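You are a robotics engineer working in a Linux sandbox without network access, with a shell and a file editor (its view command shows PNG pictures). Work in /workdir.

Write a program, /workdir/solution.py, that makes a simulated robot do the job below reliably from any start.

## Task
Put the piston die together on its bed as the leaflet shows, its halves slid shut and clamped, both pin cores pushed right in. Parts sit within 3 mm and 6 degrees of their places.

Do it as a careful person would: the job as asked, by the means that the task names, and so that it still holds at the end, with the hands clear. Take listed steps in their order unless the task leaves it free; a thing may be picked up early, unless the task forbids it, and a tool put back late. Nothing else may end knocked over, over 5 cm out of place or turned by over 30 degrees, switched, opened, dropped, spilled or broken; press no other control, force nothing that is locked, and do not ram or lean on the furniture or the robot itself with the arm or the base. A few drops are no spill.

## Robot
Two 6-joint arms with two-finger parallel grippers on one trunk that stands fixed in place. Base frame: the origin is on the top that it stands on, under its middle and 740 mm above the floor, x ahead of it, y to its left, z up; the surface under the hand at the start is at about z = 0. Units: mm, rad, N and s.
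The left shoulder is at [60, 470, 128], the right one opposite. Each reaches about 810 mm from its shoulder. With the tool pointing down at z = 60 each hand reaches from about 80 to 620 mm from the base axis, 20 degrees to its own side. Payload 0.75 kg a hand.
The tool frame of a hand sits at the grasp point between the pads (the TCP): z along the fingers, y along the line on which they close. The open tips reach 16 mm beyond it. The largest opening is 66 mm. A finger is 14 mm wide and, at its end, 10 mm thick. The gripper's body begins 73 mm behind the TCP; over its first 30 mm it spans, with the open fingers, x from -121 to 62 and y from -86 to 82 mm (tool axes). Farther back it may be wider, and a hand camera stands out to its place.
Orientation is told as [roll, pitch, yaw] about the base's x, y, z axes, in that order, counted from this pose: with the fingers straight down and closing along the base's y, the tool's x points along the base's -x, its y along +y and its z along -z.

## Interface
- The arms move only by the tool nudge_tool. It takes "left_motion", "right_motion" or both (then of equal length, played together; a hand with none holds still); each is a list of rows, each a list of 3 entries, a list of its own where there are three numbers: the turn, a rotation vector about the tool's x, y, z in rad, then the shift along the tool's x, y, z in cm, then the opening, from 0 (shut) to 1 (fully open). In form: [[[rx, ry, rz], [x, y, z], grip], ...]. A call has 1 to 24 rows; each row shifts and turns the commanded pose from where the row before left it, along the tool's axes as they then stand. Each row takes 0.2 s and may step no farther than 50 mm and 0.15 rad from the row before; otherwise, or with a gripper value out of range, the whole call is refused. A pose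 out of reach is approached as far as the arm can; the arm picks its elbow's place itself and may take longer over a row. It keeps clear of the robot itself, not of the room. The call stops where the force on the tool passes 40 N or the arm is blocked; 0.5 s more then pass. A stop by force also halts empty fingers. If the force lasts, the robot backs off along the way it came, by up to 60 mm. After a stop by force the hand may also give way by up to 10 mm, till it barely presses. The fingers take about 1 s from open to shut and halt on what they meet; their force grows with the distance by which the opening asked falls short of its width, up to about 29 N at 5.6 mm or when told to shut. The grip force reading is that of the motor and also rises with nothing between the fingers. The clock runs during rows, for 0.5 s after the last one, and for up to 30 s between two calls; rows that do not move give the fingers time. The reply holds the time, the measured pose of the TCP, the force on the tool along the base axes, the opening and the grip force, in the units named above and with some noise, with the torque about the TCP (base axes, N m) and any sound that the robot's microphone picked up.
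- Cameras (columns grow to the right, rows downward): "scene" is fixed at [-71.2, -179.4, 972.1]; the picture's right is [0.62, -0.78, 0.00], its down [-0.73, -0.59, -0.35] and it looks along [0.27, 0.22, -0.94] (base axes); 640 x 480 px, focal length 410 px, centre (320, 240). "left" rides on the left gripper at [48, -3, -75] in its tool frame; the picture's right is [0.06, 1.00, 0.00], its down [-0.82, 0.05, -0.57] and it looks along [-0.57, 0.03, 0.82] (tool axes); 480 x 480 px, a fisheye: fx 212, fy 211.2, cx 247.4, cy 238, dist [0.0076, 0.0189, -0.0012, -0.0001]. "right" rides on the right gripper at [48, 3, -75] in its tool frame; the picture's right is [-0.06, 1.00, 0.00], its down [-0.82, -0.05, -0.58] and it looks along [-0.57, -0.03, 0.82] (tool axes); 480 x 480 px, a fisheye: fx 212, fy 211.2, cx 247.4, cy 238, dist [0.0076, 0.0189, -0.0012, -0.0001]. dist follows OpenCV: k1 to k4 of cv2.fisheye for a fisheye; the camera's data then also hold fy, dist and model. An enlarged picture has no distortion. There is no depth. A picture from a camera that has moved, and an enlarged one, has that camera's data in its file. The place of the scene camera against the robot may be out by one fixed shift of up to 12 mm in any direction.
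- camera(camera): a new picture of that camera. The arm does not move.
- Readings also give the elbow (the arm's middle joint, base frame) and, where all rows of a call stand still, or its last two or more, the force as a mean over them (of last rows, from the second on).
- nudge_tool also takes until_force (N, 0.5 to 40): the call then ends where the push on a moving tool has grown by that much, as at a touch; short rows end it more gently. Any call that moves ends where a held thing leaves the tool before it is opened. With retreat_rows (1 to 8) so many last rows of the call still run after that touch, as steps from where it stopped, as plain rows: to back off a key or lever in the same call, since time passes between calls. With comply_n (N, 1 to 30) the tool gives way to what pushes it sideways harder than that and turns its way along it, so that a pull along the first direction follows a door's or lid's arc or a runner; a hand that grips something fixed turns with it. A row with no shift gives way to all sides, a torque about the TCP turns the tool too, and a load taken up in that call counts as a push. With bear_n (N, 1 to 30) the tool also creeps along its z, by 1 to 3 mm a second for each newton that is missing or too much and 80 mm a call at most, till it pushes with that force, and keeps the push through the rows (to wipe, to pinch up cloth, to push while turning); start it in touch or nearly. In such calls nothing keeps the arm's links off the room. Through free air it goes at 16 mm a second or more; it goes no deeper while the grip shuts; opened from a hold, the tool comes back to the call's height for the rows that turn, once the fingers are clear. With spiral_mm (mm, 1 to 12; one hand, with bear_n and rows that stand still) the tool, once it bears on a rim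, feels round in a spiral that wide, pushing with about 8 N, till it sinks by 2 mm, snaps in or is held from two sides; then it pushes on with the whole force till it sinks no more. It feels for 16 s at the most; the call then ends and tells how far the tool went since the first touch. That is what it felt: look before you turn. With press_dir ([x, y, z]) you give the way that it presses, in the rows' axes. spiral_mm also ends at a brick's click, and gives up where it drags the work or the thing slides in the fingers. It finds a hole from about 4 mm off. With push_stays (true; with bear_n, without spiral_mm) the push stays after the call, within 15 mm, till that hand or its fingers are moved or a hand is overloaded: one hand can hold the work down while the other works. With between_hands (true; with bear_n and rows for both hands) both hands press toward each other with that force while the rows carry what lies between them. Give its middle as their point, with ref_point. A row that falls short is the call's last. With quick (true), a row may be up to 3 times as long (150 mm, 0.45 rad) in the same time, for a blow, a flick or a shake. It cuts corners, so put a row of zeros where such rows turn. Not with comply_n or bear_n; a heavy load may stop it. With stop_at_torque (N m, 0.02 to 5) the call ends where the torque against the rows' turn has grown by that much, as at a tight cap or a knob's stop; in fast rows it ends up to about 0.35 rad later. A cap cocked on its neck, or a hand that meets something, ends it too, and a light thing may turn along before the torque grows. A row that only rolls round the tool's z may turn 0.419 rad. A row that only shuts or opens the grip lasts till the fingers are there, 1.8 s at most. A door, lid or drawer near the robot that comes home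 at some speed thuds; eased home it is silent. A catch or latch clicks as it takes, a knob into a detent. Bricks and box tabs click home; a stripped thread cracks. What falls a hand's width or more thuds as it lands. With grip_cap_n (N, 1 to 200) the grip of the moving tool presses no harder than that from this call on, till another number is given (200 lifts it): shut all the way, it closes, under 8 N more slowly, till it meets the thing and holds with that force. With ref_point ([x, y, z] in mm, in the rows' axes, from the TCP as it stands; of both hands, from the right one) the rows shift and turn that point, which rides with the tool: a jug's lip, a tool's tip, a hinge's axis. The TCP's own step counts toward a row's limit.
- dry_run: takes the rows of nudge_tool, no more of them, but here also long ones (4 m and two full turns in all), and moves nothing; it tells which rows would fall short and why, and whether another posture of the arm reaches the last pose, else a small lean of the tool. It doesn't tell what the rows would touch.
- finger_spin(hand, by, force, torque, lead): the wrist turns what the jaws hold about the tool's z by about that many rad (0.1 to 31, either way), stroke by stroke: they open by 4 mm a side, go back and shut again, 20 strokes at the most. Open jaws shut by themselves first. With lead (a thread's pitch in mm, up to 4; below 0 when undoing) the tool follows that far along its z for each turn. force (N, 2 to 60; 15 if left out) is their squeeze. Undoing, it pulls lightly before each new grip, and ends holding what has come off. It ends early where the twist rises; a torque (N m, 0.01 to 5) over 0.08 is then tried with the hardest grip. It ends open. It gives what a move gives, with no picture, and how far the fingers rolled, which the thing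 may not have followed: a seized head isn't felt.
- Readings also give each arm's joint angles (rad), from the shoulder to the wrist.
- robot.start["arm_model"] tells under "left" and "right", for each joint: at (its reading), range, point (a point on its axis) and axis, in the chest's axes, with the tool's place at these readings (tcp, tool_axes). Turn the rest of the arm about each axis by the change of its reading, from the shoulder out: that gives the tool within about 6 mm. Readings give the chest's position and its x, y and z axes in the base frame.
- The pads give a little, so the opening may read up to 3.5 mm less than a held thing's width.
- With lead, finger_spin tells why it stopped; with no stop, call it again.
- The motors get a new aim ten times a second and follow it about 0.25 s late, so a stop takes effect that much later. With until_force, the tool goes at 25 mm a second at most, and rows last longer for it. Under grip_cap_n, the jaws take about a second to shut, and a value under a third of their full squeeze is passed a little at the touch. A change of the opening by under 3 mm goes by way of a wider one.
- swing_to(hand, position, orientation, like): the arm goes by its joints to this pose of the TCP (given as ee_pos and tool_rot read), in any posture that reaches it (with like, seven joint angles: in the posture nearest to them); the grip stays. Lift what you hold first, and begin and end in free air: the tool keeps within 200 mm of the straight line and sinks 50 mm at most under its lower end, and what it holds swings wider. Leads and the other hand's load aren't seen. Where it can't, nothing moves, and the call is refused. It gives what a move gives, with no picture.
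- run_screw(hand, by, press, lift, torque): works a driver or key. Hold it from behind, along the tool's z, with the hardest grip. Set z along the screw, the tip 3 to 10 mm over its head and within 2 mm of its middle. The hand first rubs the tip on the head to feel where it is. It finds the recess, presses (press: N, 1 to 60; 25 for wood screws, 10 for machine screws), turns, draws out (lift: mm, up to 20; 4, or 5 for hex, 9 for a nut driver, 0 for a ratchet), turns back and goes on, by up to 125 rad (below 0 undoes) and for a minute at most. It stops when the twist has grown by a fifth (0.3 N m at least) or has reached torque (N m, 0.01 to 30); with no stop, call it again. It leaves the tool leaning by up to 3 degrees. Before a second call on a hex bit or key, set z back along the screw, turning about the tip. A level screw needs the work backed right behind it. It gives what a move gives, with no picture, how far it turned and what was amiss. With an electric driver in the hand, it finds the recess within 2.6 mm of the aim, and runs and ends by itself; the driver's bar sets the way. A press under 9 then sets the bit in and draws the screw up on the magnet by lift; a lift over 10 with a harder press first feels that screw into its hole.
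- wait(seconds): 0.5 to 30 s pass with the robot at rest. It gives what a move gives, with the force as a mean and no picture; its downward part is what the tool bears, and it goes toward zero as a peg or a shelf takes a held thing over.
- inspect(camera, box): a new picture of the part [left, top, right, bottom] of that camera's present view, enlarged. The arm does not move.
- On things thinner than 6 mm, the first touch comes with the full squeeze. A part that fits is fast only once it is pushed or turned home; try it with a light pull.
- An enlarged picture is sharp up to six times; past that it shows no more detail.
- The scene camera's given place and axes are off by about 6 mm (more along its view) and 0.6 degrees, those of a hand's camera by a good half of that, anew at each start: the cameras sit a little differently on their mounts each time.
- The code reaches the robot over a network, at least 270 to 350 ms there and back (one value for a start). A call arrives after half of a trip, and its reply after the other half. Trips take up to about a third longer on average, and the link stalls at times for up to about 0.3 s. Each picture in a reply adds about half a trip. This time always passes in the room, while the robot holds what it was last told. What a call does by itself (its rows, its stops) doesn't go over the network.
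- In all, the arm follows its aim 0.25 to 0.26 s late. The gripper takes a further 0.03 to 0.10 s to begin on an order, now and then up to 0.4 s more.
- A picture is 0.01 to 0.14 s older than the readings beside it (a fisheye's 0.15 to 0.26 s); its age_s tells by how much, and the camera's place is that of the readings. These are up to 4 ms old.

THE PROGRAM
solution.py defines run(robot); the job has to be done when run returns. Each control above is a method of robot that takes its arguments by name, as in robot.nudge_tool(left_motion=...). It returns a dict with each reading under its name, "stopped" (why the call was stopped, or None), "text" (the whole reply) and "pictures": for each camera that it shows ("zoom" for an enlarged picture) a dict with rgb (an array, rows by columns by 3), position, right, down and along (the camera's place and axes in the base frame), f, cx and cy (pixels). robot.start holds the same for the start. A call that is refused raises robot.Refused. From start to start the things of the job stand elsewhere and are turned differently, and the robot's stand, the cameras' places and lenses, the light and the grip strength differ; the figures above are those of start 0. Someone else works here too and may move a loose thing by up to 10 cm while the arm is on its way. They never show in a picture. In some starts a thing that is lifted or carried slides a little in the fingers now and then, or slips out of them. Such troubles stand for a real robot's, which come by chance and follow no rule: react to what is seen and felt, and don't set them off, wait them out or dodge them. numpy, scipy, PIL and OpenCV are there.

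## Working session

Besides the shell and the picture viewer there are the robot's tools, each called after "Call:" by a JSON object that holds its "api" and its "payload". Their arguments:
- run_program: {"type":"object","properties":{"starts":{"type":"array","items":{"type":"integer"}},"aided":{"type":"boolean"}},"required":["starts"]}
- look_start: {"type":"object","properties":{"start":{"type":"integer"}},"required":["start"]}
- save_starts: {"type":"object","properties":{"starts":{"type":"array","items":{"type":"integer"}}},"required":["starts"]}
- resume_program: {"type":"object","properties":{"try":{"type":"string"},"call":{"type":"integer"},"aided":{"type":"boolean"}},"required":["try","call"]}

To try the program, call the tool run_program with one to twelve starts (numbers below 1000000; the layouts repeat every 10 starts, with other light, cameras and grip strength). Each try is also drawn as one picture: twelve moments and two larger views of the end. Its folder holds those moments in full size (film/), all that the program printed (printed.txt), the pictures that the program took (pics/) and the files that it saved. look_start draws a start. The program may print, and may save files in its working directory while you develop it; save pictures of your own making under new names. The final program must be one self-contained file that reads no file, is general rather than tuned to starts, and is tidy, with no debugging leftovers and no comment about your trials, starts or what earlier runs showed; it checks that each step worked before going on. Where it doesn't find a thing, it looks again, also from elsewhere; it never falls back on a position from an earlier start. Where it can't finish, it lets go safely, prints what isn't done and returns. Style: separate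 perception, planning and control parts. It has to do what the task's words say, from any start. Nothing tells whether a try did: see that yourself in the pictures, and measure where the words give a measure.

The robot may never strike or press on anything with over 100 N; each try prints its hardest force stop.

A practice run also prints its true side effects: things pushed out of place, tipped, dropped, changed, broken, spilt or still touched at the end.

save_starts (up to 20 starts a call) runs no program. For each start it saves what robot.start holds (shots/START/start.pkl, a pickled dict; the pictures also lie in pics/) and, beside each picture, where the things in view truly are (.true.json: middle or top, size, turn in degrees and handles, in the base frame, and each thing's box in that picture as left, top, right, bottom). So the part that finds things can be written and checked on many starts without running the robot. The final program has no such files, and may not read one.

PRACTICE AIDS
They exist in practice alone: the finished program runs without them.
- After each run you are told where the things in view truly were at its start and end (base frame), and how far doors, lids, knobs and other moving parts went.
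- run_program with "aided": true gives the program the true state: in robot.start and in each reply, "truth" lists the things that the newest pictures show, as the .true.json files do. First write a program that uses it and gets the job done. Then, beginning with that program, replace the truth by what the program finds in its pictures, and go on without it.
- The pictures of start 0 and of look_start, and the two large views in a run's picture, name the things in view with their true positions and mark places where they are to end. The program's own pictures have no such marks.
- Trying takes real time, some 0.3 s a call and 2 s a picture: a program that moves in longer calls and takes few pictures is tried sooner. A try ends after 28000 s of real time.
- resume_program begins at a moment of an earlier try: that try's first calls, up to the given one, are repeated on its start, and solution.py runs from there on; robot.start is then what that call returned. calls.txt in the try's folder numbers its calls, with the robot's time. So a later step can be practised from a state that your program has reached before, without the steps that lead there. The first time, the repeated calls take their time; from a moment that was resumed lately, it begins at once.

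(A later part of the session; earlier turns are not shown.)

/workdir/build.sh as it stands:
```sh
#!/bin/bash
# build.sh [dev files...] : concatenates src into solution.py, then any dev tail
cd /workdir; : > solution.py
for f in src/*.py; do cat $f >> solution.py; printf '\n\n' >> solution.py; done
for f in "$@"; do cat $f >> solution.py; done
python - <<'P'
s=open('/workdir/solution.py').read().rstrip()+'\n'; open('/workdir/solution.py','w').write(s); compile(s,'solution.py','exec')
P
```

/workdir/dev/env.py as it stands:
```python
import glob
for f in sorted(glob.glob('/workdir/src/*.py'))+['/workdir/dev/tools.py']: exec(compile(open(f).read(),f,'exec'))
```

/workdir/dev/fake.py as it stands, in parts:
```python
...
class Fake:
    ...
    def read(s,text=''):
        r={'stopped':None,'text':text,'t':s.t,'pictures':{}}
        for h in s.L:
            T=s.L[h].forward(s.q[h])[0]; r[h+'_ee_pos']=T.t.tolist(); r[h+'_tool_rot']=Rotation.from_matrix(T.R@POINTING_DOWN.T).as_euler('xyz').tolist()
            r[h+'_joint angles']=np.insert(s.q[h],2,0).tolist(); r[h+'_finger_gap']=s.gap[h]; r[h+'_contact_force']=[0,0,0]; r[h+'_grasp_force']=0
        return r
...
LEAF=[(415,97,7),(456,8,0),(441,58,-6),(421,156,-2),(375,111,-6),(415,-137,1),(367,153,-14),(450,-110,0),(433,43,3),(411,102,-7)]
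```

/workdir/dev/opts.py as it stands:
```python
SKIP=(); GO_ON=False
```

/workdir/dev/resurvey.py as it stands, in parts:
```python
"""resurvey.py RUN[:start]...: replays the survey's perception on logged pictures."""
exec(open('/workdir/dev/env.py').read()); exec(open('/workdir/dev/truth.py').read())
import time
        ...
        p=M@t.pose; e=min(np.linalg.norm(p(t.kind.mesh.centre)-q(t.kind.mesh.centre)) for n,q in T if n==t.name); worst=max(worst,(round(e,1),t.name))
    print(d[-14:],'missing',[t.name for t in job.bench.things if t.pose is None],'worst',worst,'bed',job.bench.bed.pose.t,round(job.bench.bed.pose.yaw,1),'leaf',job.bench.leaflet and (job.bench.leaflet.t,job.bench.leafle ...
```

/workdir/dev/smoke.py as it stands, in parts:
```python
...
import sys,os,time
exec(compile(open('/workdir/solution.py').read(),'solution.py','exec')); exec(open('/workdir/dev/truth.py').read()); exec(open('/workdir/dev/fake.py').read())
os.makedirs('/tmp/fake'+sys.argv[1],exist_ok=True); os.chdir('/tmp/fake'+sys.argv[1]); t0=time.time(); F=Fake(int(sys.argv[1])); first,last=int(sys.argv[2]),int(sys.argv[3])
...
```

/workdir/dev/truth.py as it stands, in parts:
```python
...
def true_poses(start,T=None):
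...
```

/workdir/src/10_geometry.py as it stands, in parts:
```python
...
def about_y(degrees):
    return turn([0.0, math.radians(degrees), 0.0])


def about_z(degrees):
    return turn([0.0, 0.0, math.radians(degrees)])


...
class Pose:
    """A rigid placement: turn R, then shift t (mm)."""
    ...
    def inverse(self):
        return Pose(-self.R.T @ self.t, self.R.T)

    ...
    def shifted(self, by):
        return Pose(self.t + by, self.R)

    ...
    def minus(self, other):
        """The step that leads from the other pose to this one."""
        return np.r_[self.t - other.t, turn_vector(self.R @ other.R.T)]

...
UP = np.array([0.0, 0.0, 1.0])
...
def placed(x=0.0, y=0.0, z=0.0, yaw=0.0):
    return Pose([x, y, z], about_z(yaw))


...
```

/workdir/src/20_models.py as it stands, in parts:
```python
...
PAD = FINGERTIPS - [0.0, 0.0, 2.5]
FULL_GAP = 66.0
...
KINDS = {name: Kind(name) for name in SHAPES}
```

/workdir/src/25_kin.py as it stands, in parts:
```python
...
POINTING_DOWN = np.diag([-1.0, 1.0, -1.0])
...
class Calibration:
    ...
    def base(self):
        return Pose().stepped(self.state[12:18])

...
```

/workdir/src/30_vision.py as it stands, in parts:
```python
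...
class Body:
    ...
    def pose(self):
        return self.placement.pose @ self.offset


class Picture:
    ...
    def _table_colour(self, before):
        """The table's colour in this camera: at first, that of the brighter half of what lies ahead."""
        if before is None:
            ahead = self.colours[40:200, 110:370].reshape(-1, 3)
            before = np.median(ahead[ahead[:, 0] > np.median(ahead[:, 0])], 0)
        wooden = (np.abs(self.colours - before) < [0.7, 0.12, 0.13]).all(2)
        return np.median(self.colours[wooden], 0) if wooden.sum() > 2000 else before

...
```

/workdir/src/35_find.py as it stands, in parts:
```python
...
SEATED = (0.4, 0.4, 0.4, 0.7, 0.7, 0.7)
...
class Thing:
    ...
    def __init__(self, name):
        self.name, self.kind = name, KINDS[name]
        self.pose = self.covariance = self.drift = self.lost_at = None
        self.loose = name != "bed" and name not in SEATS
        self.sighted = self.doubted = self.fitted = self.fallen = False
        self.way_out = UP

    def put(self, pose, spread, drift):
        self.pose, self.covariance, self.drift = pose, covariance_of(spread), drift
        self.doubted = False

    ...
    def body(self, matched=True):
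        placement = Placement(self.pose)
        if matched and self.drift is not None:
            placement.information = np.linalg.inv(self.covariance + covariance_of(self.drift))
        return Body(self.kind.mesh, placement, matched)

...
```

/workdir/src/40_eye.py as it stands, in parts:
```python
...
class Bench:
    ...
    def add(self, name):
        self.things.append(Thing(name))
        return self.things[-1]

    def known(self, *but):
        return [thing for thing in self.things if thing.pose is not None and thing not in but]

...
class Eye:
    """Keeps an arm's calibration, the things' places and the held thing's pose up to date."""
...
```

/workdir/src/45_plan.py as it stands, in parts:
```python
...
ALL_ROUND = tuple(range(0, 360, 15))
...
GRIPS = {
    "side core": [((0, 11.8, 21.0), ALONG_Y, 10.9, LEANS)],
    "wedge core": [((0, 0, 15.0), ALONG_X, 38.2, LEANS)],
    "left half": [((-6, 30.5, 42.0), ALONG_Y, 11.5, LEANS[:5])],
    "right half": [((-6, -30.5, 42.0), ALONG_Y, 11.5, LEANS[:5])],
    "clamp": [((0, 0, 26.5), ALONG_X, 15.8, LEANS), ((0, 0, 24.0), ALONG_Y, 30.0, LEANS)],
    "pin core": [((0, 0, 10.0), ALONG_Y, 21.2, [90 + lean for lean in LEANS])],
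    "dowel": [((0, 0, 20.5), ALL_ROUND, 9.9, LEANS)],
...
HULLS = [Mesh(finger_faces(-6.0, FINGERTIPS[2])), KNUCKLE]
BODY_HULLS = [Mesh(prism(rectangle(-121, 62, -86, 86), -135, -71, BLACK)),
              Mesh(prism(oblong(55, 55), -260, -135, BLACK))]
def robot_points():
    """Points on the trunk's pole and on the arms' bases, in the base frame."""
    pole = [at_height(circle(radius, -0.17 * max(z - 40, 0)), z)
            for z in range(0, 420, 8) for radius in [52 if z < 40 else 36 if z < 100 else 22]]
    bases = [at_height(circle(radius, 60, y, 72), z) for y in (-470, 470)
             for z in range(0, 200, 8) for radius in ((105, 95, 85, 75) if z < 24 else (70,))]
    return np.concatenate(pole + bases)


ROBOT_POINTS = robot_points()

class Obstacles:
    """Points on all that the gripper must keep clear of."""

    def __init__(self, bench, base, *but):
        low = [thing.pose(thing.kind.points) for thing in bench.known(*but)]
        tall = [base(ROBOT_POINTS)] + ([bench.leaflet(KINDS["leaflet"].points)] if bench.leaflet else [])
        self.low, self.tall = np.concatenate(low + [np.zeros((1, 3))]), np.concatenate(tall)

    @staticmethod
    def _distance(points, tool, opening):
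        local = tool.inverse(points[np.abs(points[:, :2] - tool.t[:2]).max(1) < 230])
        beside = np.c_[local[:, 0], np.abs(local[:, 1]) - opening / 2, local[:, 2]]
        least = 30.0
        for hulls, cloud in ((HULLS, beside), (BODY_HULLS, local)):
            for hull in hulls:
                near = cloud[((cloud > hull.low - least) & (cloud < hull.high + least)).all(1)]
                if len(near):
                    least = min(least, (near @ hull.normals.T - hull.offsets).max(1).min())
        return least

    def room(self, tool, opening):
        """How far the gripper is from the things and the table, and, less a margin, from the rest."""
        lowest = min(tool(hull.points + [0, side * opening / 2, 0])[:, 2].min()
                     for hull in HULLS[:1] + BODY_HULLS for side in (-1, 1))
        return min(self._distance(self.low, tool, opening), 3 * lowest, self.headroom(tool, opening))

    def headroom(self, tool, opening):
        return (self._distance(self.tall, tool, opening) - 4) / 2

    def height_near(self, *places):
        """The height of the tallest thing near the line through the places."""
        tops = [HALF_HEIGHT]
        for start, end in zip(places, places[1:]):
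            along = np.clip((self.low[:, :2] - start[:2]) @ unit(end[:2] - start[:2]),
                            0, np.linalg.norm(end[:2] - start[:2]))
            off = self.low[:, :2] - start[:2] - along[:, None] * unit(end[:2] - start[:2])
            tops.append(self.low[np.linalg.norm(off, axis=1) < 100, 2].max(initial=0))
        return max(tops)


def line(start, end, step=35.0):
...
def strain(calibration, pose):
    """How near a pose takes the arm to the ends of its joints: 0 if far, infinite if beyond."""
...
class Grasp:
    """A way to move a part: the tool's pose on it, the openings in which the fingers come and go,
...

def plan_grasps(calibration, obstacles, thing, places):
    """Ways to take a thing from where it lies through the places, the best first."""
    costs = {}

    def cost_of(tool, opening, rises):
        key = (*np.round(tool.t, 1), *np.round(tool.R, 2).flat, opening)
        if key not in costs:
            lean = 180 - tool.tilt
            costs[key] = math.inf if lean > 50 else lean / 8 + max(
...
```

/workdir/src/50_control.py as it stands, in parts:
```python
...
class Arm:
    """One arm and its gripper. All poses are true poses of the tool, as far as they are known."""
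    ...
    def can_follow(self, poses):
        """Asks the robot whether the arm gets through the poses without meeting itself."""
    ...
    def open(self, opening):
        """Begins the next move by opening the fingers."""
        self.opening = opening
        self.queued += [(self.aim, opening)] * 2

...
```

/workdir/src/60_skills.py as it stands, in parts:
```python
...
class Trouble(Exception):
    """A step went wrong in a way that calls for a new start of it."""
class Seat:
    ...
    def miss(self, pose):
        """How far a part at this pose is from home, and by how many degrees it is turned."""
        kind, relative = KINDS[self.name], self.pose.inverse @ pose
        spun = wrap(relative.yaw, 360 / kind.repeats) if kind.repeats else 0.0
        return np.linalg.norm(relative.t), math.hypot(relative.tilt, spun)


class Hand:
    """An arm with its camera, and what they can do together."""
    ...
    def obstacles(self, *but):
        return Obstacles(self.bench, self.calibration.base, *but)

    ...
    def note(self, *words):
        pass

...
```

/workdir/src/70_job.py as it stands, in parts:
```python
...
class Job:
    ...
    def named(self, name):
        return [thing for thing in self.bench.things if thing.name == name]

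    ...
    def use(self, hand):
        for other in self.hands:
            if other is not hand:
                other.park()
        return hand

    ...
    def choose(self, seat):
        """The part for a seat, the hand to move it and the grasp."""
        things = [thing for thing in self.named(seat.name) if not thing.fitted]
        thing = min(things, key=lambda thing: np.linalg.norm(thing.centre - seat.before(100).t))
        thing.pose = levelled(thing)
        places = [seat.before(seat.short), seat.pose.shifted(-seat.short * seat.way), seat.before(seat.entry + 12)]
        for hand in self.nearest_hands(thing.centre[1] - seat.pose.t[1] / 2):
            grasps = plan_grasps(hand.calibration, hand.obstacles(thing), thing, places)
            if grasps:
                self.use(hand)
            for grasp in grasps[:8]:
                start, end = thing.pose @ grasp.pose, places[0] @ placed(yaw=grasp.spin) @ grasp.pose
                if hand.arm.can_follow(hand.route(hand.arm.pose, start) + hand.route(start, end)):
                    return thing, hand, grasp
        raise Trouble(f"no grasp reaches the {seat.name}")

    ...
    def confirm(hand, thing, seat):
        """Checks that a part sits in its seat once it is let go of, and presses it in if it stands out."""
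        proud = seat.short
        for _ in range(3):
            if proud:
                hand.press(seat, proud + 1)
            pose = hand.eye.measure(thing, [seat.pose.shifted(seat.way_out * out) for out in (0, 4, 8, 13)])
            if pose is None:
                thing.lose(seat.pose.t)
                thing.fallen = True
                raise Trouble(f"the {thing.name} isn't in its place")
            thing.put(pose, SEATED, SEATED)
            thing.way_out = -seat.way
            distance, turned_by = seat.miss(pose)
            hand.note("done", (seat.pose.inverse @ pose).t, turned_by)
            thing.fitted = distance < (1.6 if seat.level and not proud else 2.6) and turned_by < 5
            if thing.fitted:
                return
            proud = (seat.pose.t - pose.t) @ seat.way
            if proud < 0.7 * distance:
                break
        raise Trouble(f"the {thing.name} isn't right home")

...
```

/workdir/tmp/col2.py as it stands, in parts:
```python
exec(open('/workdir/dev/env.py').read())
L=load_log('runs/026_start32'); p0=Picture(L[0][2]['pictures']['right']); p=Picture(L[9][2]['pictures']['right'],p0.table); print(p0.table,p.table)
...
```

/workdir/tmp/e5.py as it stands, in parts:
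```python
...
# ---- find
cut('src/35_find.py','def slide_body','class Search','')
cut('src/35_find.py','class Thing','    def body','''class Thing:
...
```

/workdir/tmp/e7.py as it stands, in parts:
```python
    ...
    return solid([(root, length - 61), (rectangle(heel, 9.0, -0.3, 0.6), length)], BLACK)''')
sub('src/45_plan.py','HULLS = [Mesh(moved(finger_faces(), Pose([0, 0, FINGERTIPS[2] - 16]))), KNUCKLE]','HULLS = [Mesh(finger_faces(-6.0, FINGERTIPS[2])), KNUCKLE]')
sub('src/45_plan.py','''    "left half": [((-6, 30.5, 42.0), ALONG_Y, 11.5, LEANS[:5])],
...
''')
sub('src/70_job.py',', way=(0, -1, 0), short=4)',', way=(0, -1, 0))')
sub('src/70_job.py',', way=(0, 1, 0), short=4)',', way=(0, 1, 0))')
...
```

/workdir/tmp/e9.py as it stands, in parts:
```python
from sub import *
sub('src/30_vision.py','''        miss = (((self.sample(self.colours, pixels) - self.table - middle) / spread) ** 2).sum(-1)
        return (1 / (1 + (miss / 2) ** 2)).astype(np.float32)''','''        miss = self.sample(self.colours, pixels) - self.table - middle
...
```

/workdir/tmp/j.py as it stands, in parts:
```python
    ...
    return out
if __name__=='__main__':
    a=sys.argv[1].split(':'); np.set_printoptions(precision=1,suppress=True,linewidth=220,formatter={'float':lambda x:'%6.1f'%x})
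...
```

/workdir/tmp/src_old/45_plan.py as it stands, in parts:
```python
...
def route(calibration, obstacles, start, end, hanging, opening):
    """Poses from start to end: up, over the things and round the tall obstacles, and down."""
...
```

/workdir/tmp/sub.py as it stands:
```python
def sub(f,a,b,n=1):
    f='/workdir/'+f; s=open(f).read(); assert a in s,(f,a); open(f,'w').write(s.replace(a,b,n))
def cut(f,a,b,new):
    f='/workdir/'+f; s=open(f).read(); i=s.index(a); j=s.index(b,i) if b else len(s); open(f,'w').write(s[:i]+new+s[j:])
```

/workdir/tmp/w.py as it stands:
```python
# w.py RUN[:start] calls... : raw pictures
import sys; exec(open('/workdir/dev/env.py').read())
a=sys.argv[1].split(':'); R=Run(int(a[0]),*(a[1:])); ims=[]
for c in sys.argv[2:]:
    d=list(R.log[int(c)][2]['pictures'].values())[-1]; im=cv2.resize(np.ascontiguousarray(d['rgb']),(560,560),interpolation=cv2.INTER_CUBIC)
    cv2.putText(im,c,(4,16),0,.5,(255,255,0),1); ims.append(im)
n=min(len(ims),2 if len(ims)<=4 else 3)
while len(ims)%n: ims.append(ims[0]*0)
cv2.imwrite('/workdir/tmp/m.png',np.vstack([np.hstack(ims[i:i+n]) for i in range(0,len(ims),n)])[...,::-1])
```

View /workdir/runs/029_start32/film.png

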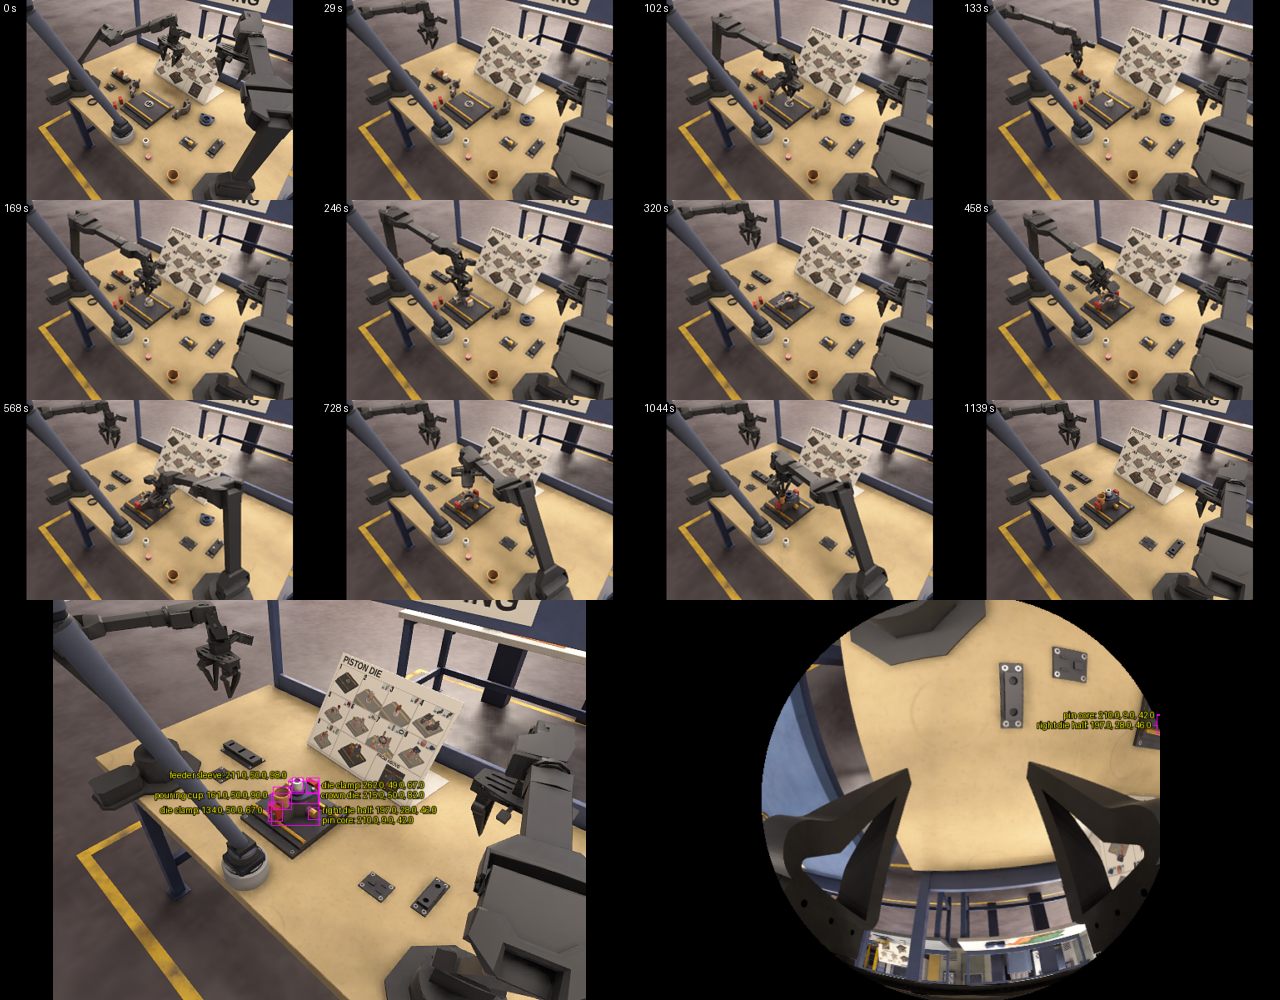

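```bash
cd /workdir; cp solution.py tmp/good_029.py; cut -c1-130 runs/029_start32/printed.txt | head -190
```

```text
survey: [] [201.27  58.8    0.  ] 0.7514254606161214
== 0 right side core at call 16 t=47 wall=69 cpu=46
  [17] grasp left 3.02 [ 1.    0.01 -0.  ] [1.   0.01 0.  ]
  [23] at grasp [ 1.49  1.53 -0.55]
  [24] at grasp [ 0.21 -0.36  0.77]
  [32] line 7.84 [-0.3 -1.1 -0. ] 0.24
  [34] line 3.56 [ 1.32 -0.4   0.  ] 0.48
  [36] line 2.76 [-0.43  0.76 -0.  ] 0.36
  [37] feed 13.33 [ 0.49 -0.99  0.  ] [-0.1 -0.7  2.2]
  [38] feed 12.96 [ 0.43 -0.84  0.  ] [-0.9  1.4  4.4]
  [39] feed 3.45 [ 0.08 -0.71  0.  ] [-0.5 -0.7  1.3]
  [40] feed -0.12 [ 0.02 -0.72  0.  ] [-1.   3.9 11. ]
    judge [0.91 0.98]
  [42] done [-0.05  0.37 -0.03] 0.64
== 1 left side core at call 42 t=123 wall=116 cpu=52
  [43] grasp left 5.95 [-1.   -0.02  0.  ] [-1.   -0.01 -0.  ]
  [49] at grasp [ 0.08 -0.11  0.08]
  [51] held True  [-0.41  0.16  0.33] [ 0.22  0.65 -0.25] 10.7
  [57] line 6.56 [0.36 0.5  0.  ] 0.42
  [58] feed 11.55 [-0.61 -0.23 -0.  ] [-0.3  0.3  1.1]
  [59] feed 1.97 [-0.2   0.28 -0.  ] [ 0.1 -0.9  1.1]
  [60] feed 0.22 [-0.01 -0.41  0.  ] [-0.6  2.8 13.6]
    judge [0.91 0.86]
  [62] done [ 0.03 -0.24  0.95] 0.31
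== 2 wedge core at call 62 t=166 wall=149 cpu=58
  [63] grasp left 5.11 [-0.01 -1.    0.01] [-0.01  1.   -0.  ]
  [68] at grasp [-0.13  0.67  0.69]
  [76] line 7.69 [-0.36 -0.24 -0.  ] 0.68
  [77] feed 43.57 [0.9  0.28 0.  ] [ 0.3 -0.5  0.3]
  [78] feed 31.26 [ 0.22 -0.28  0.  ] [ 0.8 -1.3  0.3]
  [79] feed 20.37 [ 0.67 -0.56  0.  ] [0.3 0.6 0.4]
  [80] feed 10.89 [ 0.15 -1.41  0.  ] [-0.8 -0.9 -0.6]
  [81] feed 0.89 [ 0.45 -1.77  0.  ] [ 0.  -0.6  1.3]
  [82] feed 0.41 [ 0.46 -1.92  0.  ] [-1.   1.3  8.2]
    judge [0.92 0.67]
  [84] done [ 0.06 -0.39  0.89] 0.99
== 3 left half at call 84 t=215 wall=186 cpu=64
  [85] grasp left 3.55 [-0.86 -0.51 -0.  ] [-1.   -0.01 -0.  ]
  [91] at grasp [-0.12 -0.77 -0.93]
  [96] held True  [ 0.21 -0.13  0.01] [-0.41 -0.08  1.87] 10.7
  [98] line 7.62 [-1.25 -0.43 -0.  ] 0.18
  [100] line 5.12 [-1.06 -0.63 -0.  ] 0.22
  [102] line 1.75 [ 0.06 -0.06  0.  ] 0.11
  [103] feed 5.08 [ 0.34 -0.44  0.  ] [ 0.   0.1 -4.5]
  [104] feed -0.29 [ 0.57 -1.06  0.  ] [-0.2  1.8  4.7]
  [106] slid -0.09 [-2.8  8.  -5.4]
    judge [0.77 0.63]
  [108] done [ 1.01 -0.35 -0.06] 0.66
== 4 right half at call 108 t=262 wall=228 cpu=72
  [110] grasp right 3.96 [-0.99 -0.16 -0.  ] [-1.   -0.01 -0.  ]
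  [115] at grasp [ 0.04  1.02 -0.6 ]
  [120] held True  [ 0.45  0.29 -0.03] [ 0.57 -0.55 -3.68] 10.9
  [122] line 7.06 [-0.69  0.25 -0.  ] 0.74
  [123] feed 4.33 [ 0.71 -1.68  0.  ] [-0.3 -0.8 -5. ]
  [124] feed -0.01 [0.67 0.2  0.  ] [-0.3 -1.2 10.8]
  [126] slid -0.23 [ -2.7 -12.2  -4.7]
    judge [0.77 0.81]
  [128] done [ 0.77  0.38 -0.25] 0.37
== 5 far clamp at call 128 t=308 wall=271 cpu=81
  [130] grasp left 3.88 [-0.92  0.38 -0.  ] [-1.   -0.01  0.  ]
  [135] at grasp [-0.21 -0.53 -0.57]
  [140] held True  [-0.2   0.09  0.45] [0.47 0.29 0.19] 29.1
  [142] line 6.03 [0.56 0.16 0.  ] 0.43
  [143] feed 15.66 [-0.5   0.38  0.  ] [ 0.6 -0.6  0.8]
  [144] feed 7.17 [-0.44  0.81  0.  ] [-1.  -0.3  0.6]
  [145] feed -0.14 [-0.68  0.64  0.  ] [-0.4  0.1  9.9]
  [146] feed -0.15 [-0.57  0.52  0.  ] [-0.6  0.2  9.5]
    judge [0.95 0.78]
  [148] done [-0.03 -0.02 -0.33] 0.27
== 6 near clamp at call 148 t=356 wall=312 cpu=90
  [149] grasp left 5.71 [-0.5  -0.87 -0.  ] [-0.01  1.    0.  ]
  [154] at grasp [ 1.8   0.31 -0.5 ]
  [155] at grasp [0.19 0.07 0.22]
  [157] held True  [-0.32  0.17  0.16] [-0.17  1.44 -0.19] 15.3
  [163] line 4.54 [0.62 0.84 0.  ] 0.19
  [164] feed 15.00 [ 0.77 -0.46  0.  ] [0.1 0.3 1.6]
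  [165] feed 5.77 [ 0.77 -0.13  0.  ] [-0.1 -0.2  0.1]
  [166] feed -0.20 [ 0.63 -1.04  0.  ] [-0.8  0.3 12.3]
    judge [0.98 0.92]
  [168] done [-0.71 -0.38  0.95] 0.41
== 7 left pin core at call 168 t=403 wall=354 cpu=100
  [169] grasp left 62.17 [-0.02  0.98  0.18] [-0.06  0.98  0.17]
  [174] at grasp [-0.72 -0.04 -0.26]
  [182] line 9.22 [-0.41 -0.   -0.32] 0.88
  [184] line 4.40 [1.19 0.01 0.56] 0.51
  [186] line 2.09 [ 0.05  0.   -0.03] 0.09
  [187] feed 23.50 [ 0.71  0.01 -0.03] [-1.1  7.2  2.6]
  [188] feed 16.72 [ 0.83  0.01 -1.14] [-1.1  4.5 -1.1]
  [189] feed 9.74 [ 0.87  0.01 -1.  ] [-1.9  7.5  1.4]
  [190] feed 5.41 [ 0.75  0.01 -0.87] [-2.9  9.7  1.2]
  [191] feed 1.47 [ 0.58  0.01 -0.67] [-4.5 16.6  5.7]
  [192] feed 1.46 [ 0.52  0.01 -0.74] [-4.5 16.5  5.7]
  [193] held True  [-0.51  0.02  1.11] [ 0.06 -0.67  0.36] 20.5
  [193] fed 1.17 [ 0.78  0.01 -1.24]
    judge [0.72 0.63]
  [195] done [-1.79  0.36  1.69] 1.22
left pin core: the pin core isn't right home
  [196] grasp left 9.69 [-0.02  0.99 -0.17] [-0.    0.98 -0.17]
  [201] at grasp [ 0.45  0.73 -0.44]
  [203] held True  [-0.11  0.23  0.64] [-0.02  0.15  0.02] 20.7
  [208] line 5.06 [-0.41 -0.    1.5 ] 0.01
  [210] line 4.54 [-0.17 -0.    0.17] 0.13
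  [211] feed 23.46 [0.41 0.   0.22] [-2.9  5.7  0.5]
  [212] feed 15.96 [ 0.08  0.   -2.21] [-1.9  4.6 -1.5]
  [213] feed 12.35 [ 0.33  0.   -2.16] [-3.  13.2  4.5]
  [214] feed 10.56 [ 0.38  0.   -2.44] [-4.5 16.   7.2]
  [215] feed 9.43 [ 0.36  0.   -2.41] [-5.2 17.2  7.8]
  [216] held True  [0.21 0.05 0.4 ] [ 0.03 -3.15 -0.1 ] 20.8
  [216] fed 8.86 [ 0.38  0.   -0.7 ]
  [218] held True slip [ 0.33 -0.04 -0.66] [-0.52 -1.01  0.43] 20.8
  [220] line 6.51 [-0.25 -0.   -0.33] 0.18
  [221] feed 23.66 [ 0.32  0.   -0.58] [-2.1  4.8  0. ]
  [222] feed 17.63 [-0.03 -0.   -2.41] [-0.9  3.6 -1.9]
  [223] feed 11.84 [ 0.27  0.   -2.35] [-2.5 10.1  1. ]
  [224] feed 7.25 [ 0.26  0.   -1.7 ] [-3.6  9.6  1.2]
  [225] feed 0.56 [ 0.04  0.   -0.89] [-2.4 10.8  4.1]
  [226] feed 0.57 [-0.05 -0.   -0.88] [-4.6 13.9  5.1]
    judge [0.87 0.65]
  [228] done [-0.02 -0.03  1.06] 0.66
== 8 right pin core at call 228 t=526 wall=480 cpu=122
  [230] grasp right 10.08 [ 0.01 -0.99 -0.17] [ 0.01 -0.98 -0.17]
  [235] at grasp [ 1.25  1.27 -0.54]
  [236] at grasp [0.44 0.19 0.46]
  [244] line 7.99 [-0.24 -0.    0.21] 0.62
  [245] feed 24.87 [ 0.37  0.   -0.24] [-2.1 -4.1 -0.2]
  [246] feed 23.56 [ 1.06  0.   -0.06] [ -2.8 -11.    2.2]
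  [247] feed 15.40 [ 0.88  0.   -1.77] [-1.5 -5.3 -1.6]
  [248] feed 11.33 [ 0.97  0.   -1.9 ] [ -4.8 -16.7   4.9]
  [249] feed 9.50 [ 1.09  0.   -1.8 ] [ -4.9 -21.7   8.6]
  [250] feed 2.92 [ 0.62  0.   -0.86] [ -2.9 -11.8   3.2]
  [251] feed 0.55 [ 0.78  0.   -0.54] [ -4.  -18.1   6.6]
    judge [0.88 0.6 ]
  [253] done [-0.14  0.63  0.89] 0.60
== 9 ring insert at call 253 t=585 wall=528 cpu=130
  [255] grasp left 40.81 [-0.27  0.96 -0.  ] [-0.  1.  0.]
  [261] at grasp [-0.84 -0.15 -0.42]
  [263] look failed
  [263] held True  [-0.32  0.12  0.44] [-0.1  -0.31 -0.1 ] 50.7
  [269] line 5.69 [1.31 0.72 0.  ] 0.17
  [271] line 4.08 [0.65 0.66 0.  ] 0.10
  [273] line 1.84 [0.21 0.34 0.  ] 0.57
  [274] feed 8.77 [ 0.61 -0.49  0.  ] [-1.7  1.8  4.2]
  [275] feed 6.57 [-0.52  0.04  0.  ] [-0.1  0.9  5.6]
  [279] pressed [-0.67  0.22 -0.16] [ 0.1  1.6 10.7]
    judge [0.82 0.55]
  [282] done [ 0.38 -0.12  0.24] 1.49
== 10 left dowel at call 282 t=664 wall=604 cpu=156
  [284] grasp right 7.66 [-0.01  0.98  0.17] [0.69 0.71 0.17]
  [289] at grasp [ 0.35  1.04 -0.23]
  [299] line 5.98 [0.68 0.02 0.  ] 1.27
  [300] feed 9.08 [0.68 0.08 0.  ] [0.1 4.1 1.3]
  [301] feed 9.08 [0.64 0.09 0.  ] [0.4 1.6 0.6]
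  [302] feed 0.41 [0.36 0.61 0.  ] [-1.7 -8.  -0.8]
  [303] feed 0.30 [0.38 0.87 0.  ] [ -2.7 -11.4   8.1]
    judge [0.75 0.58]
  [305] done [-0.35  0.33  0.21] 0.36
== 11 right dowel at call 305 t=743 wall=673 cpu=182
  [306] grasp right 3.48 [-0.7  -0.71 -0.  ] [0.86 0.51 0.  ]
  [312] at grasp [-0.8   0.22 -0.93]
  [314] held True  [-0.2   0.07  0.05] [-0.8  -0.54  0.78] 8.4
  [318] held True  [ 0.17 -0.04 -0.21] [ 0.59  1.34 -0.03] 8.4
  [320] line 4.26 [-1.64 -0.4   0.  ] 0.68
  [322] line 3.34 [-1.48 -0.46  0.  ] 0.56
  [324] line 0.22 [ 0.14 -0.93  0.  ] 0.30
  [326] line 0.14 [-0.03 -0.39  0.  ] 0.25
  [327] feed 7.85 [0.52 0.3  0.  ] [-2.3 -7.6  2.3]
  [328] feed 0.78 [0.41 0.5  0.  ] [-0.4 -2.9  2.8]
  [329] feed 0.28 [0.53 0.41 0.  ] [-1.6 -1.2  1. ]
    judge [0.8  0.45]
  [331] done [-0.15 -0.12  0.24] 0.41
== 12 foam filter at call 331 t=826 wall=765 cpu=222
  [332] grasp right 6.98 [-1.    0.01  0.  ] [-0.97  0.25  0.  ]
  [338] at grasp [ 0.79 -2.21  0.98]
  [339] at grasp [ 0.16 -1.66  1.25]
  [340] at grasp [-1.63 -0.28  1.62]
  [342] look failed
  [342] held True  [-0.2  -0.09 -0.16] [-0.83 -1.29  0.37] 23.2
  [348] line 6.81 [ 0.36  0.52 -0.  ] 1.27
  [349] feed 8.81 [-0.24  0.57 -0.  ] [0.4 2.1 2.4]
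  [350] feed 3.38 [-0.33 -0.09 -0.  ] [1.4 6.3 2.6]
  [351] feed 1.48 [-0.29  0.1  -0.  ] [ 0.4  2.4 13.6]
  [352] feed 1.50 [-0.25  0.28 -0.  ] [ 1.   1.9 13.5]
  [353] fed 1.55 [0.05 0.88 0.  ]
    judge [0.95 0.72]
  [355] done [-0.58 -0.23  1.72] 0.79
== 13 crown die at call 355 t=906 wall=852 cpu=255
  [356] grasp right 5.26 [-0.53  0.85  0.  ] [-0.28  0.96  0.  ]
  [361] at grasp [ 0.81 -0.21 -1.76]
  [362] at grasp [ 0.77 -0.83  0.54]
  [364] look failed
```

```bash
cd /workdir/tmp; cat > e10.py <<'E'
from sub import *
cut('src/70_job.py','''            distance, turned_by = seat.miss(pose)
''','''        raise Trouble(f"the {thing.name} isn't right home")''','''            (distance, turned_by), pressed = seat.miss(pose), bool(proud)
            proud = (seat.pose.t - pose.t) @ seat.way
            hand.note("done", (seat.pose.inverse @ pose).t, turned_by)
            if distance < 3 and turned_by < 5 and proud < (1.8 if seat.level and not pressed else 2.6):
                thing.fitted = True
                return
            if proud < 0.6 * distance:
                break
''')
E
python e10.py; cd ..; cat > dev/plans.py <<'E'
"""plans.py layouts...: plans every grasp from the true poses."""
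exec(open('/workdir/dev/env.py').read()); exec(open('/workdir/dev/truth.py').read()); exec(open('/workdir/dev/fake.py').read())
import time
def make(n):
    S=pickle.load(open(f'/workdir/shots/{n}/start.pkl','rb'))
    class R:
        start=S
        class Refused(Exception): pass
        def swing_to(s,**k): return S
    Eye.measure_fingers=lambda s,p:None; Arm.can_follow=lambda s,p:True; Hand.park=lambda s:None
    job=Job(R()); T=true_poses(n); job.bench.bed.pose=T[0][1]
    for nm,p in T[1:]: job.bench.add(nm).put(p,SEATED,SEATED)
    job.bench.leaflet=placed(*LEAF[n%10][:2],0,LEAF[n%10][2]); return job
if __name__=='__main__':
  for n in map(int,sys.argv[1:]):
    job=make(n); out=[]; t0=time.time()
    for seat in job.seats:
        try: t,h,g=job.choose(seat)[:3]; out.append(f'{h.arm.hand[0]}{g.cost:.0f}/{180-(t.pose@g.pose).tilt:.0f}')
        except Trouble as e: out.append('NONE:'+seat.label); t=[t for t in job.named(seat.name) if not t.fitted][0]
        t.put(seat.pose,SEATED,SEATED); t.fitted=True
    print(n,' '.join(out),f'{time.time()-t0:.0f}s',flush=True)
E
export OMP_NUM_THREADS=1; python dev/plans.py 0 1 2 3 4 & python dev/plans.py 5 6 7 8 9; wait
```

```text
0 l3/0 l6/0 l5/0 l4/0 r4/0 l4/0 l5/0 l62/10 r9/10 l14/0 r7/10 r3/0 r9/0 r5/10 r4/0 r7/10 247s
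5 l3/0 l6/0 l5/0 l4/0 r4/0 l5/0 l5/0 l10/10 r9/10 l11/0 r3/0 r3/0 r9/0 r3/0 r3/0 r5/0 261s
1 l3/0 l6/0 l5/0 l4/0 r4/0 l10/0 l6/0 l10/10 r9/10 l11/0 r3/0 r3/0 r9/0 r3/0 r3/0 r4/0 263s
6 l3/0 l6/0 l5/0 l4/0 r4/0 l5/0 l5/0 l62/10 r9/10 l11/0 r7/10 r3/0 r9/0 r6/10 r4/0 r7/10 257s
Still running in the background as job /tmp/bash_jobs.1000/44640ce5da25 (pid 2661).
```

```bash
kill -- -$(cat /tmp/bash_jobs.1000/44640ce5da25/pid); cd /workdir/tmp; cat > e11.py <<'E'
from sub import *
cut('src/45_plan.py','def plan_grasps',None,'''class GraspPlanner:
    """Finds ways to take a thing from where it lies through some places."""

    def __init__(self, calibration, obstacles, thing, places):
        self.calibration, self.obstacles, self.thing, self.places = calibration, obstacles, thing, places
        self.costs = {}

    def _cost(self, tool, opening, rises):
        key = (*np.round(tool.t, 1), *np.round(tool.R, 2).flat, opening)
        if key not in self.costs:
            cost = math.inf if leaning(tool) > STEEPEST_LEAN else leaning(tool) / 8 + max(
                strain(self.calibration, tool.shifted(UP * rise)) for rise in (0, 65))
            if math.isfinite(cost):
                room = min(self.obstacles.room(tool.shifted(UP * rise), opening) for rise in rises)
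                cost += 16 / (min(room, 10) + 1) if room > 0.3 else 40 - 4 * room
            self.costs[key] = cost
        return self.costs[key]

    def _rate(self, grasp):
        thing, tool = self.thing, self.thing.pose @ grasp.pose
        grasp.cost, grasp.opening = min(
            (self._cost(tool, opening, (0, 8, 20, 40)) + extra, opening)
            for opening, extra in ((min(grasp.width + 14, FULL_GAP), 0), (grasp.release, 2)))
        if grasp.cost < WORST_GRASP:
            repeats = thing.kind.repeats
            cost, grasp.spin = min(
                (max(self._cost(place @ placed(yaw=spin) @ grasp.pose, grasp.release, (0, 10, 25))
                     for place in self.places), spin)
                for spin in (range(0, 360, 360 // repeats) if repeats else ALL_ROUND))
            grasp.cost += cost + 10 * sum(np.linalg.norm(tool.minus(tried)[3:]) < 0.4 for tried in thing.tried)

    def grasps(self):
        """Yields the grasps, the best first; those that lean more are rated only if need be."""
        waiting, rated = [], []
        for point, spins, width, leans in GRIPS[self.thing.name]:
            for spin, lean in itertools.product(spins, leans):
                R = about_z(spin) @ POINTING_DOWN @ about_y(lean)
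                grasp = Grasp(Pose(point - R @ PAD, R), width)
                lean = leaning(self.thing.pose @ grasp.pose) + leaning(self.places[0] @ grasp.pose)
                waiting.append((10 + lean // 8, grasp))
        for good_enough, grasp in sorted(waiting, key=lambda one: one[0]) + [(WORST_GRASP, None)]:
            if not any(other.round == good_enough for other in rated):
                pass
''')
E
echo skip
```

```text
skip
```

```bash
cd /workdir/tmp; cat > e11.py <<'E'
from sub import *
cut('src/45_plan.py','def plan_grasps',None,'''def leaning(tool):
    return 180 - tool.tilt


class GraspPlanner:
    """Finds ways to take a thing from where it lies through some places."""

    STEEPEST, WORST = 52, 80

    def __init__(self, calibration, obstacles, thing, places):
        self.calibration, self.obstacles, self.thing, self.places = calibration, obstacles, thing, places
        self.costs = {}

    def _cost(self, tool, opening, rises):
        key = (*np.round(tool.t, 1), *np.round(tool.R, 2).flat, opening)
        if key not in self.costs:
            cost = math.inf if leaning(tool) > self.STEEPEST else leaning(tool) / 8 + max(
                strain(self.calibration, tool.shifted(UP * rise)) for rise in (0, 65))
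            if math.isfinite(cost):
                room = min(self.obstacles.room(tool.shifted(UP * rise), opening) for rise in rises)
                cost += 16 / (min(room, 10) + 1) if room > 0.3 else 30 - 8 * room
            self.costs[key] = cost
        return self.costs[key]

    def _rated(self, grasp):
        thing, tool = self.thing, self.thing.pose @ grasp.pose
        grasp.cost, grasp.opening = min(
            (self._cost(tool, opening, (0, 8, 20, 40)) + extra, opening)
            for opening, extra in ((min(grasp.width + 14, FULL_GAP), 0), (grasp.release, 2)))
        if grasp.cost < self.WORST:
            repeats = thing.kind.repeats
            cost, grasp.spin = min(
                (max(self._cost(place @ placed(yaw=spin) @ grasp.pose, grasp.release, (0, 10, 25))
                     for place in self.places), spin)
                for spin in (range(0, 360, 360 // repeats) if repeats else ALL_ROUND))
            grasp.cost += cost + 10 * sum(np.linalg.norm(tool.minus(tried)[3:]) < 0.4 for tried in thing.tried)
        return grasp

    def grasps(self):
        """Yields the grasps, the best first; those that lean more are rated only if need be."""
        ranks, rated = {}, []
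        for point, spins, width, leans in GRIPS[self.thing.name]:
            for spin, lean in itertools.product(spins, leans):
                R = about_z(spin) @ POINTING_DOWN @ about_y(lean)
                grasp = Grasp(Pose(point - R @ PAD, R), width)
                ranks.setdefault(round(leaning(self.thing.pose @ grasp.pose) / 10), []).append(grasp)
        for rank in sorted(ranks):
            rated = sorted(rated + [self._rated(grasp) for grasp in ranks[rank]], key=lambda grasp: grasp.cost)
            while rated and rated[0].cost < 12 + 3 * rank:
                yield rated.pop(0)
        yield from (grasp for grasp in rated if grasp.cost < self.WORST)
''')
cut('src/45_plan.py','class Obstacles','    def height_near','''class Obstacles:
    """Points on all that the gripper must keep clear of."""

    def __init__(self, bench, base, *but):
        self.low = np.concatenate([thing.pose(thing.kind.points) for thing in bench.known(*but)])
        self.card = bench.leaflet(KINDS["leaflet"].points) if bench.leaflet else np.zeros((0, 3))
        self.robot, self.nearby = base(ROBOT_POINTS), {}

    def _near(self, tool):
        """The things' points round the fingers, and a thinner cloud of those under the gripper's body."""
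        key = tuple(np.round(tool.t[:2] / 20))
        if key not in self.nearby:
            away = np.linalg.norm(self.low[:, :2] - 20 * np.array(key), axis=1)
            self.nearby[key] = np.r_[self.low[away < 65], self.low[(away >= 65) & (away < 240)][::7]]
        return self.nearby[key]

    @staticmethod
    def _distance(points, tool, opening, least):
        local = tool.inverse(points)
        beside = np.c_[local[:, 0], np.abs(local[:, 1]) - opening / 2, local[:, 2]]
        for hulls, cloud in ((HULLS, beside), (BODY_HULLS, local)):
            for hull in hulls:
                near = cloud[((cloud > hull.low - abs(least)) & (cloud < hull.high + abs(least))).all(1)]
                if len(near):
                    least = min(least, (near @ hull.normals.T - hull.offsets).max(1).min())
        return least

    def room(self, tool, opening):
        """How far the gripper is from the things and the table, and, less a margin, from the rest."""
        lowest = min(tool(hull.points + [0, side * opening / 2, 0])[:, 2].min()
                     for hull in HULLS[:1] + BODY_HULLS for side in (-1, 1))
        return min(self._distance(self._near(tool), tool, opening, 10), 3 * lowest, self.headroom(tool, opening))

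    def headroom(self, tool, opening):
        """Room from the tall things; the robot has the last word on how near it may come to itself."""
        card, robot = (self._distance(points[np.abs(points[:, :2] - tool.t[:2]).max(1) < 260], tool, opening, 30)
                       for points in (self.card, self.robot))
        return (min(card, max(robot, robot / 10)) - 4) / 2

''')
sub('src/45_plan.py','((105, 95, 85, 75) if z < 24 else (70,))','((105, 95, 85, 75) if z < 24 else (62,))')
sub('src/35_find.py','        self.way_out = UP\n','        self.way_out, self.tried = UP, []\n')
cut('src/70_job.py','            grasps = plan_grasps','        raise Trouble(f"no grasp','''            planner = GraspPlanner(hand.calibration, hand.obstacles(thing), thing, places)
            for grasp in itertools.islice(planner.grasps(), 10):
                start, end = thing.pose @ grasp.pose, places[0] @ placed(yaw=grasp.spin) @ grasp.pose
                if self.use(hand).arm.can_follow(hand.route(hand.arm.pose, start) + hand.route(start, end)):
                    thing.tried.append(start)
                    return thing, hand, grasp
''')
E
python e11.py; cd ..; export OMP_NUM_THREADS=1; python dev/plans.py 0 1 2 3 4 & python dev/plans.py 5 6 7 8 9; wait
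```

```text
5 l3/0 l6/0 l5/0 l4/0 r4/0 l5/0 l5/0 l9/10 r9/10 l11/0 r3/0 r3/0 r9/0 r3/0 r3/0 r5/0 19s
0 l3/0 l6/0 l5/0 l4/0 r4/0 l4/0 l5/0 l45/0 r9/10 l12/0 r7/10 r3/0 r9/0 r6/0 r4/0 r7/10 29s
1 l3/0 l6/0 l5/0 l4/0 r4/0 l10/0 l6/0 l9/10 r9/10 l11/0 r3/0 r3/0 r9/0 r3/0 r3/0 r4/0 17s
6 l3/0 l6/0 l5/0 l4/0 r4/0 l5/0 l5/0 l45/0 r9/10 l11/0 r7/10 r3/0 r9/0 r6/0 r4/0 r7/10 29s
7 l4/0 l6/0 l5/0 l4/0 r4/0 l8/10 l6/0 l9/10 r45/0 l11/0 r3/0 r3/0 r9/0 r3/0 r3/0 r8/0 19s
2 l3/0 l6/0 l5/0 l4/0 r4/0 l4/0 l5/0 l45/0 r9/10 l11/0 r7/10 r3/0 r9/0 r6/0 r4/0 r7/10 26s
8 l4/0 l6/0 l5/0 l4/0 r4/0 l8/10 l5/0 l9/10 r45/0 l11/0 r3/0 r3/0 r9/0 r3/0 r3/0 r4/0 18s
3 l3/0 l6/0 l5/0 l4/0 r4/0 l4/0 l5/0 l45/0 r9/10 l11/0 r7/10 r3/0 r9/0 r6/0 r4/0 r6/10 29s
9 l3/0 l6/0 l5/0 l4/0 r4/0 l5/0 l5/0 l9/10 r9/10 l11/0 r3/0 r3/0 r9/0 r3/0 r3/0 r16/20 31s
4 l3/0 l6/0 l5/0 l4/0 r4/0 l4/0 l5/0 l45/0 r9/10 l16/0 r7/10 r3/0 r9/0 r6/0 r4/0 r7/10 41s
```

```bash
cd /workdir; sed -i 's/"pin core": \[((0, 0, 10.0)/"pin core": [((0, 0, 12.0)/' src/45_plan.py; export OMP_NUM_THREADS=1; python dev/plans.py 0 & python dev/plans.py 7; wait; ./build.sh dev/log.py dev/trace.py; timeout 300 python -u dev/smoke.py 4 7 9 2>&1 | tail -22 | cut -c1-120
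```

```text
7 l4/0 l6/0 l5/0 l4/0 r4/0 l8/10 l6/0 l8/0 r42/0 l11/0 r3/0 r3/0 r9/0 r3/0 r3/0 r8/0 20s
0 l3/0 l6/0 l5/0 l4/0 r4/0 l4/0 l5/0 l42/0 r9/0 l12/0 r7/10 r3/0 r9/0 r6/0 r4/0 r7/10 27s
  return _methods._mean(a, axis=axis, dtype=dtype,
  ret = um.true_divide(
Traceback (most recent call last):
  File "/workdir/dev/smoke.py", line 5, in <module>
    _L=robot=Log(F); robot.base=0; job=Job(robot); job.survey(); BED=F.things[0][1]; ATTEMPTS=4
                                                   ~~~~~~~~~~^^
  File "solution.py", line 2042, in survey
  File "solution.py", line 2033, in use
  File "solution.py", line 1793, in park
  File "solution.py", line 1778, in travel
  File "solution.py", line 1759, in route
  File "solution.py", line 1756, in routes
  File "solution.py", line 1750, in obstacles
  File "solution.py", line 1324, in __init__
ValueError: need at least one array to concatenate
```

```bash
cd /workdir/tmp; python - <<'E'
from sub import *
sub('src/45_plan.py','np.concatenate([thing.pose(thing.kind.points) for thing in bench.known(*but)])','np.vstack([np.zeros(3)] + [thing.pose(thing.kind.points) for thing in bench.known(*but)])')
sub('src/30_vision.py','ahead[:, 0] > np.median','ahead[:, 0] >= np.median')
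E
cd ..; export OMP_NUM_THREADS=1; ./build.sh dev/log.py dev/trace.py; timeout 300 python -u dev/smoke.py 4 7 9 2>&1 | tail -22 | cut -c1-120
```

```text
  [57] line 6.30 [ 0.18 -0.    0.29] 0.04
  [58] feed 22.21 [ 0.08 -0.    0.26] [0 0 0]
  [59] feed 12.09 [ 0.08 -0.    0.4 ] [0 0 0]
  [60] feed 1.95 [ 0.11 -0.    0.55] [0 0 0]
  [61] feed -4.16 [ 0.12 -0.    0.64] [0 0 0]
FAKE seated from [ 0.08 -4.2   0.55]
    judge [0.81 0.98]
  [63] done [ 0.12 -0.19 -0.12] 0.17
True
== 8 right pin core 63 cpu=65
  [65] grasp right 8.63 [-0.02 -1.   -0.02] [-0. -1.  0.]
  [70] at grasp [-0.07  0.1  -0.04]
  [78] line 6.47 [-0.01  0.    0.28] 0.01
  [79] feed 22.31 [ 0.3  -0.    0.39] [0 0 0]
  [80] feed 12.11 [ 0.18 -0.    0.53] [0 0 0]
  [81] feed 1.89 [ 0.19 -0.    0.7 ] [0 0 0]
  [82] feed -4.24 [ 0.19 -0.    0.81] [0 0 0]
FAKE seated from [0.22 4.14 0.49]
    judge [0.97 0.96]
  [84] done [-0.02  0.   -0.15] 0.20
True
sim 158.99999999999974 real 78.1396496295929
```

```bash
cd /workdir; export OMP_NUM_THREADS=1; timeout 300 python -u dev/smoke.py 4 7 8 2>&1 | head -22 | cut -c1-120
```

```text
== 7 left pin core 16 cpu=47
  [44] grasp left 42.28 [0.   1.   0.01] [0.01 1.   0.  ]
  [49] at grasp [-0.05 -0.09  0.02]
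  [57] line 6.30 [ 0.18 -0.    0.29] 0.04
  [58] feed 22.21 [ 0.08 -0.    0.26] [0 0 0]
  [59] feed 12.09 [ 0.08 -0.    0.4 ] [0 0 0]
  [60] feed 1.95 [ 0.11 -0.    0.55] [0 0 0]
  [61] feed -4.16 [ 0.12 -0.    0.64] [0 0 0]
FAKE seated from [ 0.08 -4.2   0.55]
    judge [0.81 0.98]
  [63] done [ 0.12 -0.19 -0.12] 0.17
True
sim 118.2500000000007 real 75.75732588768005
```

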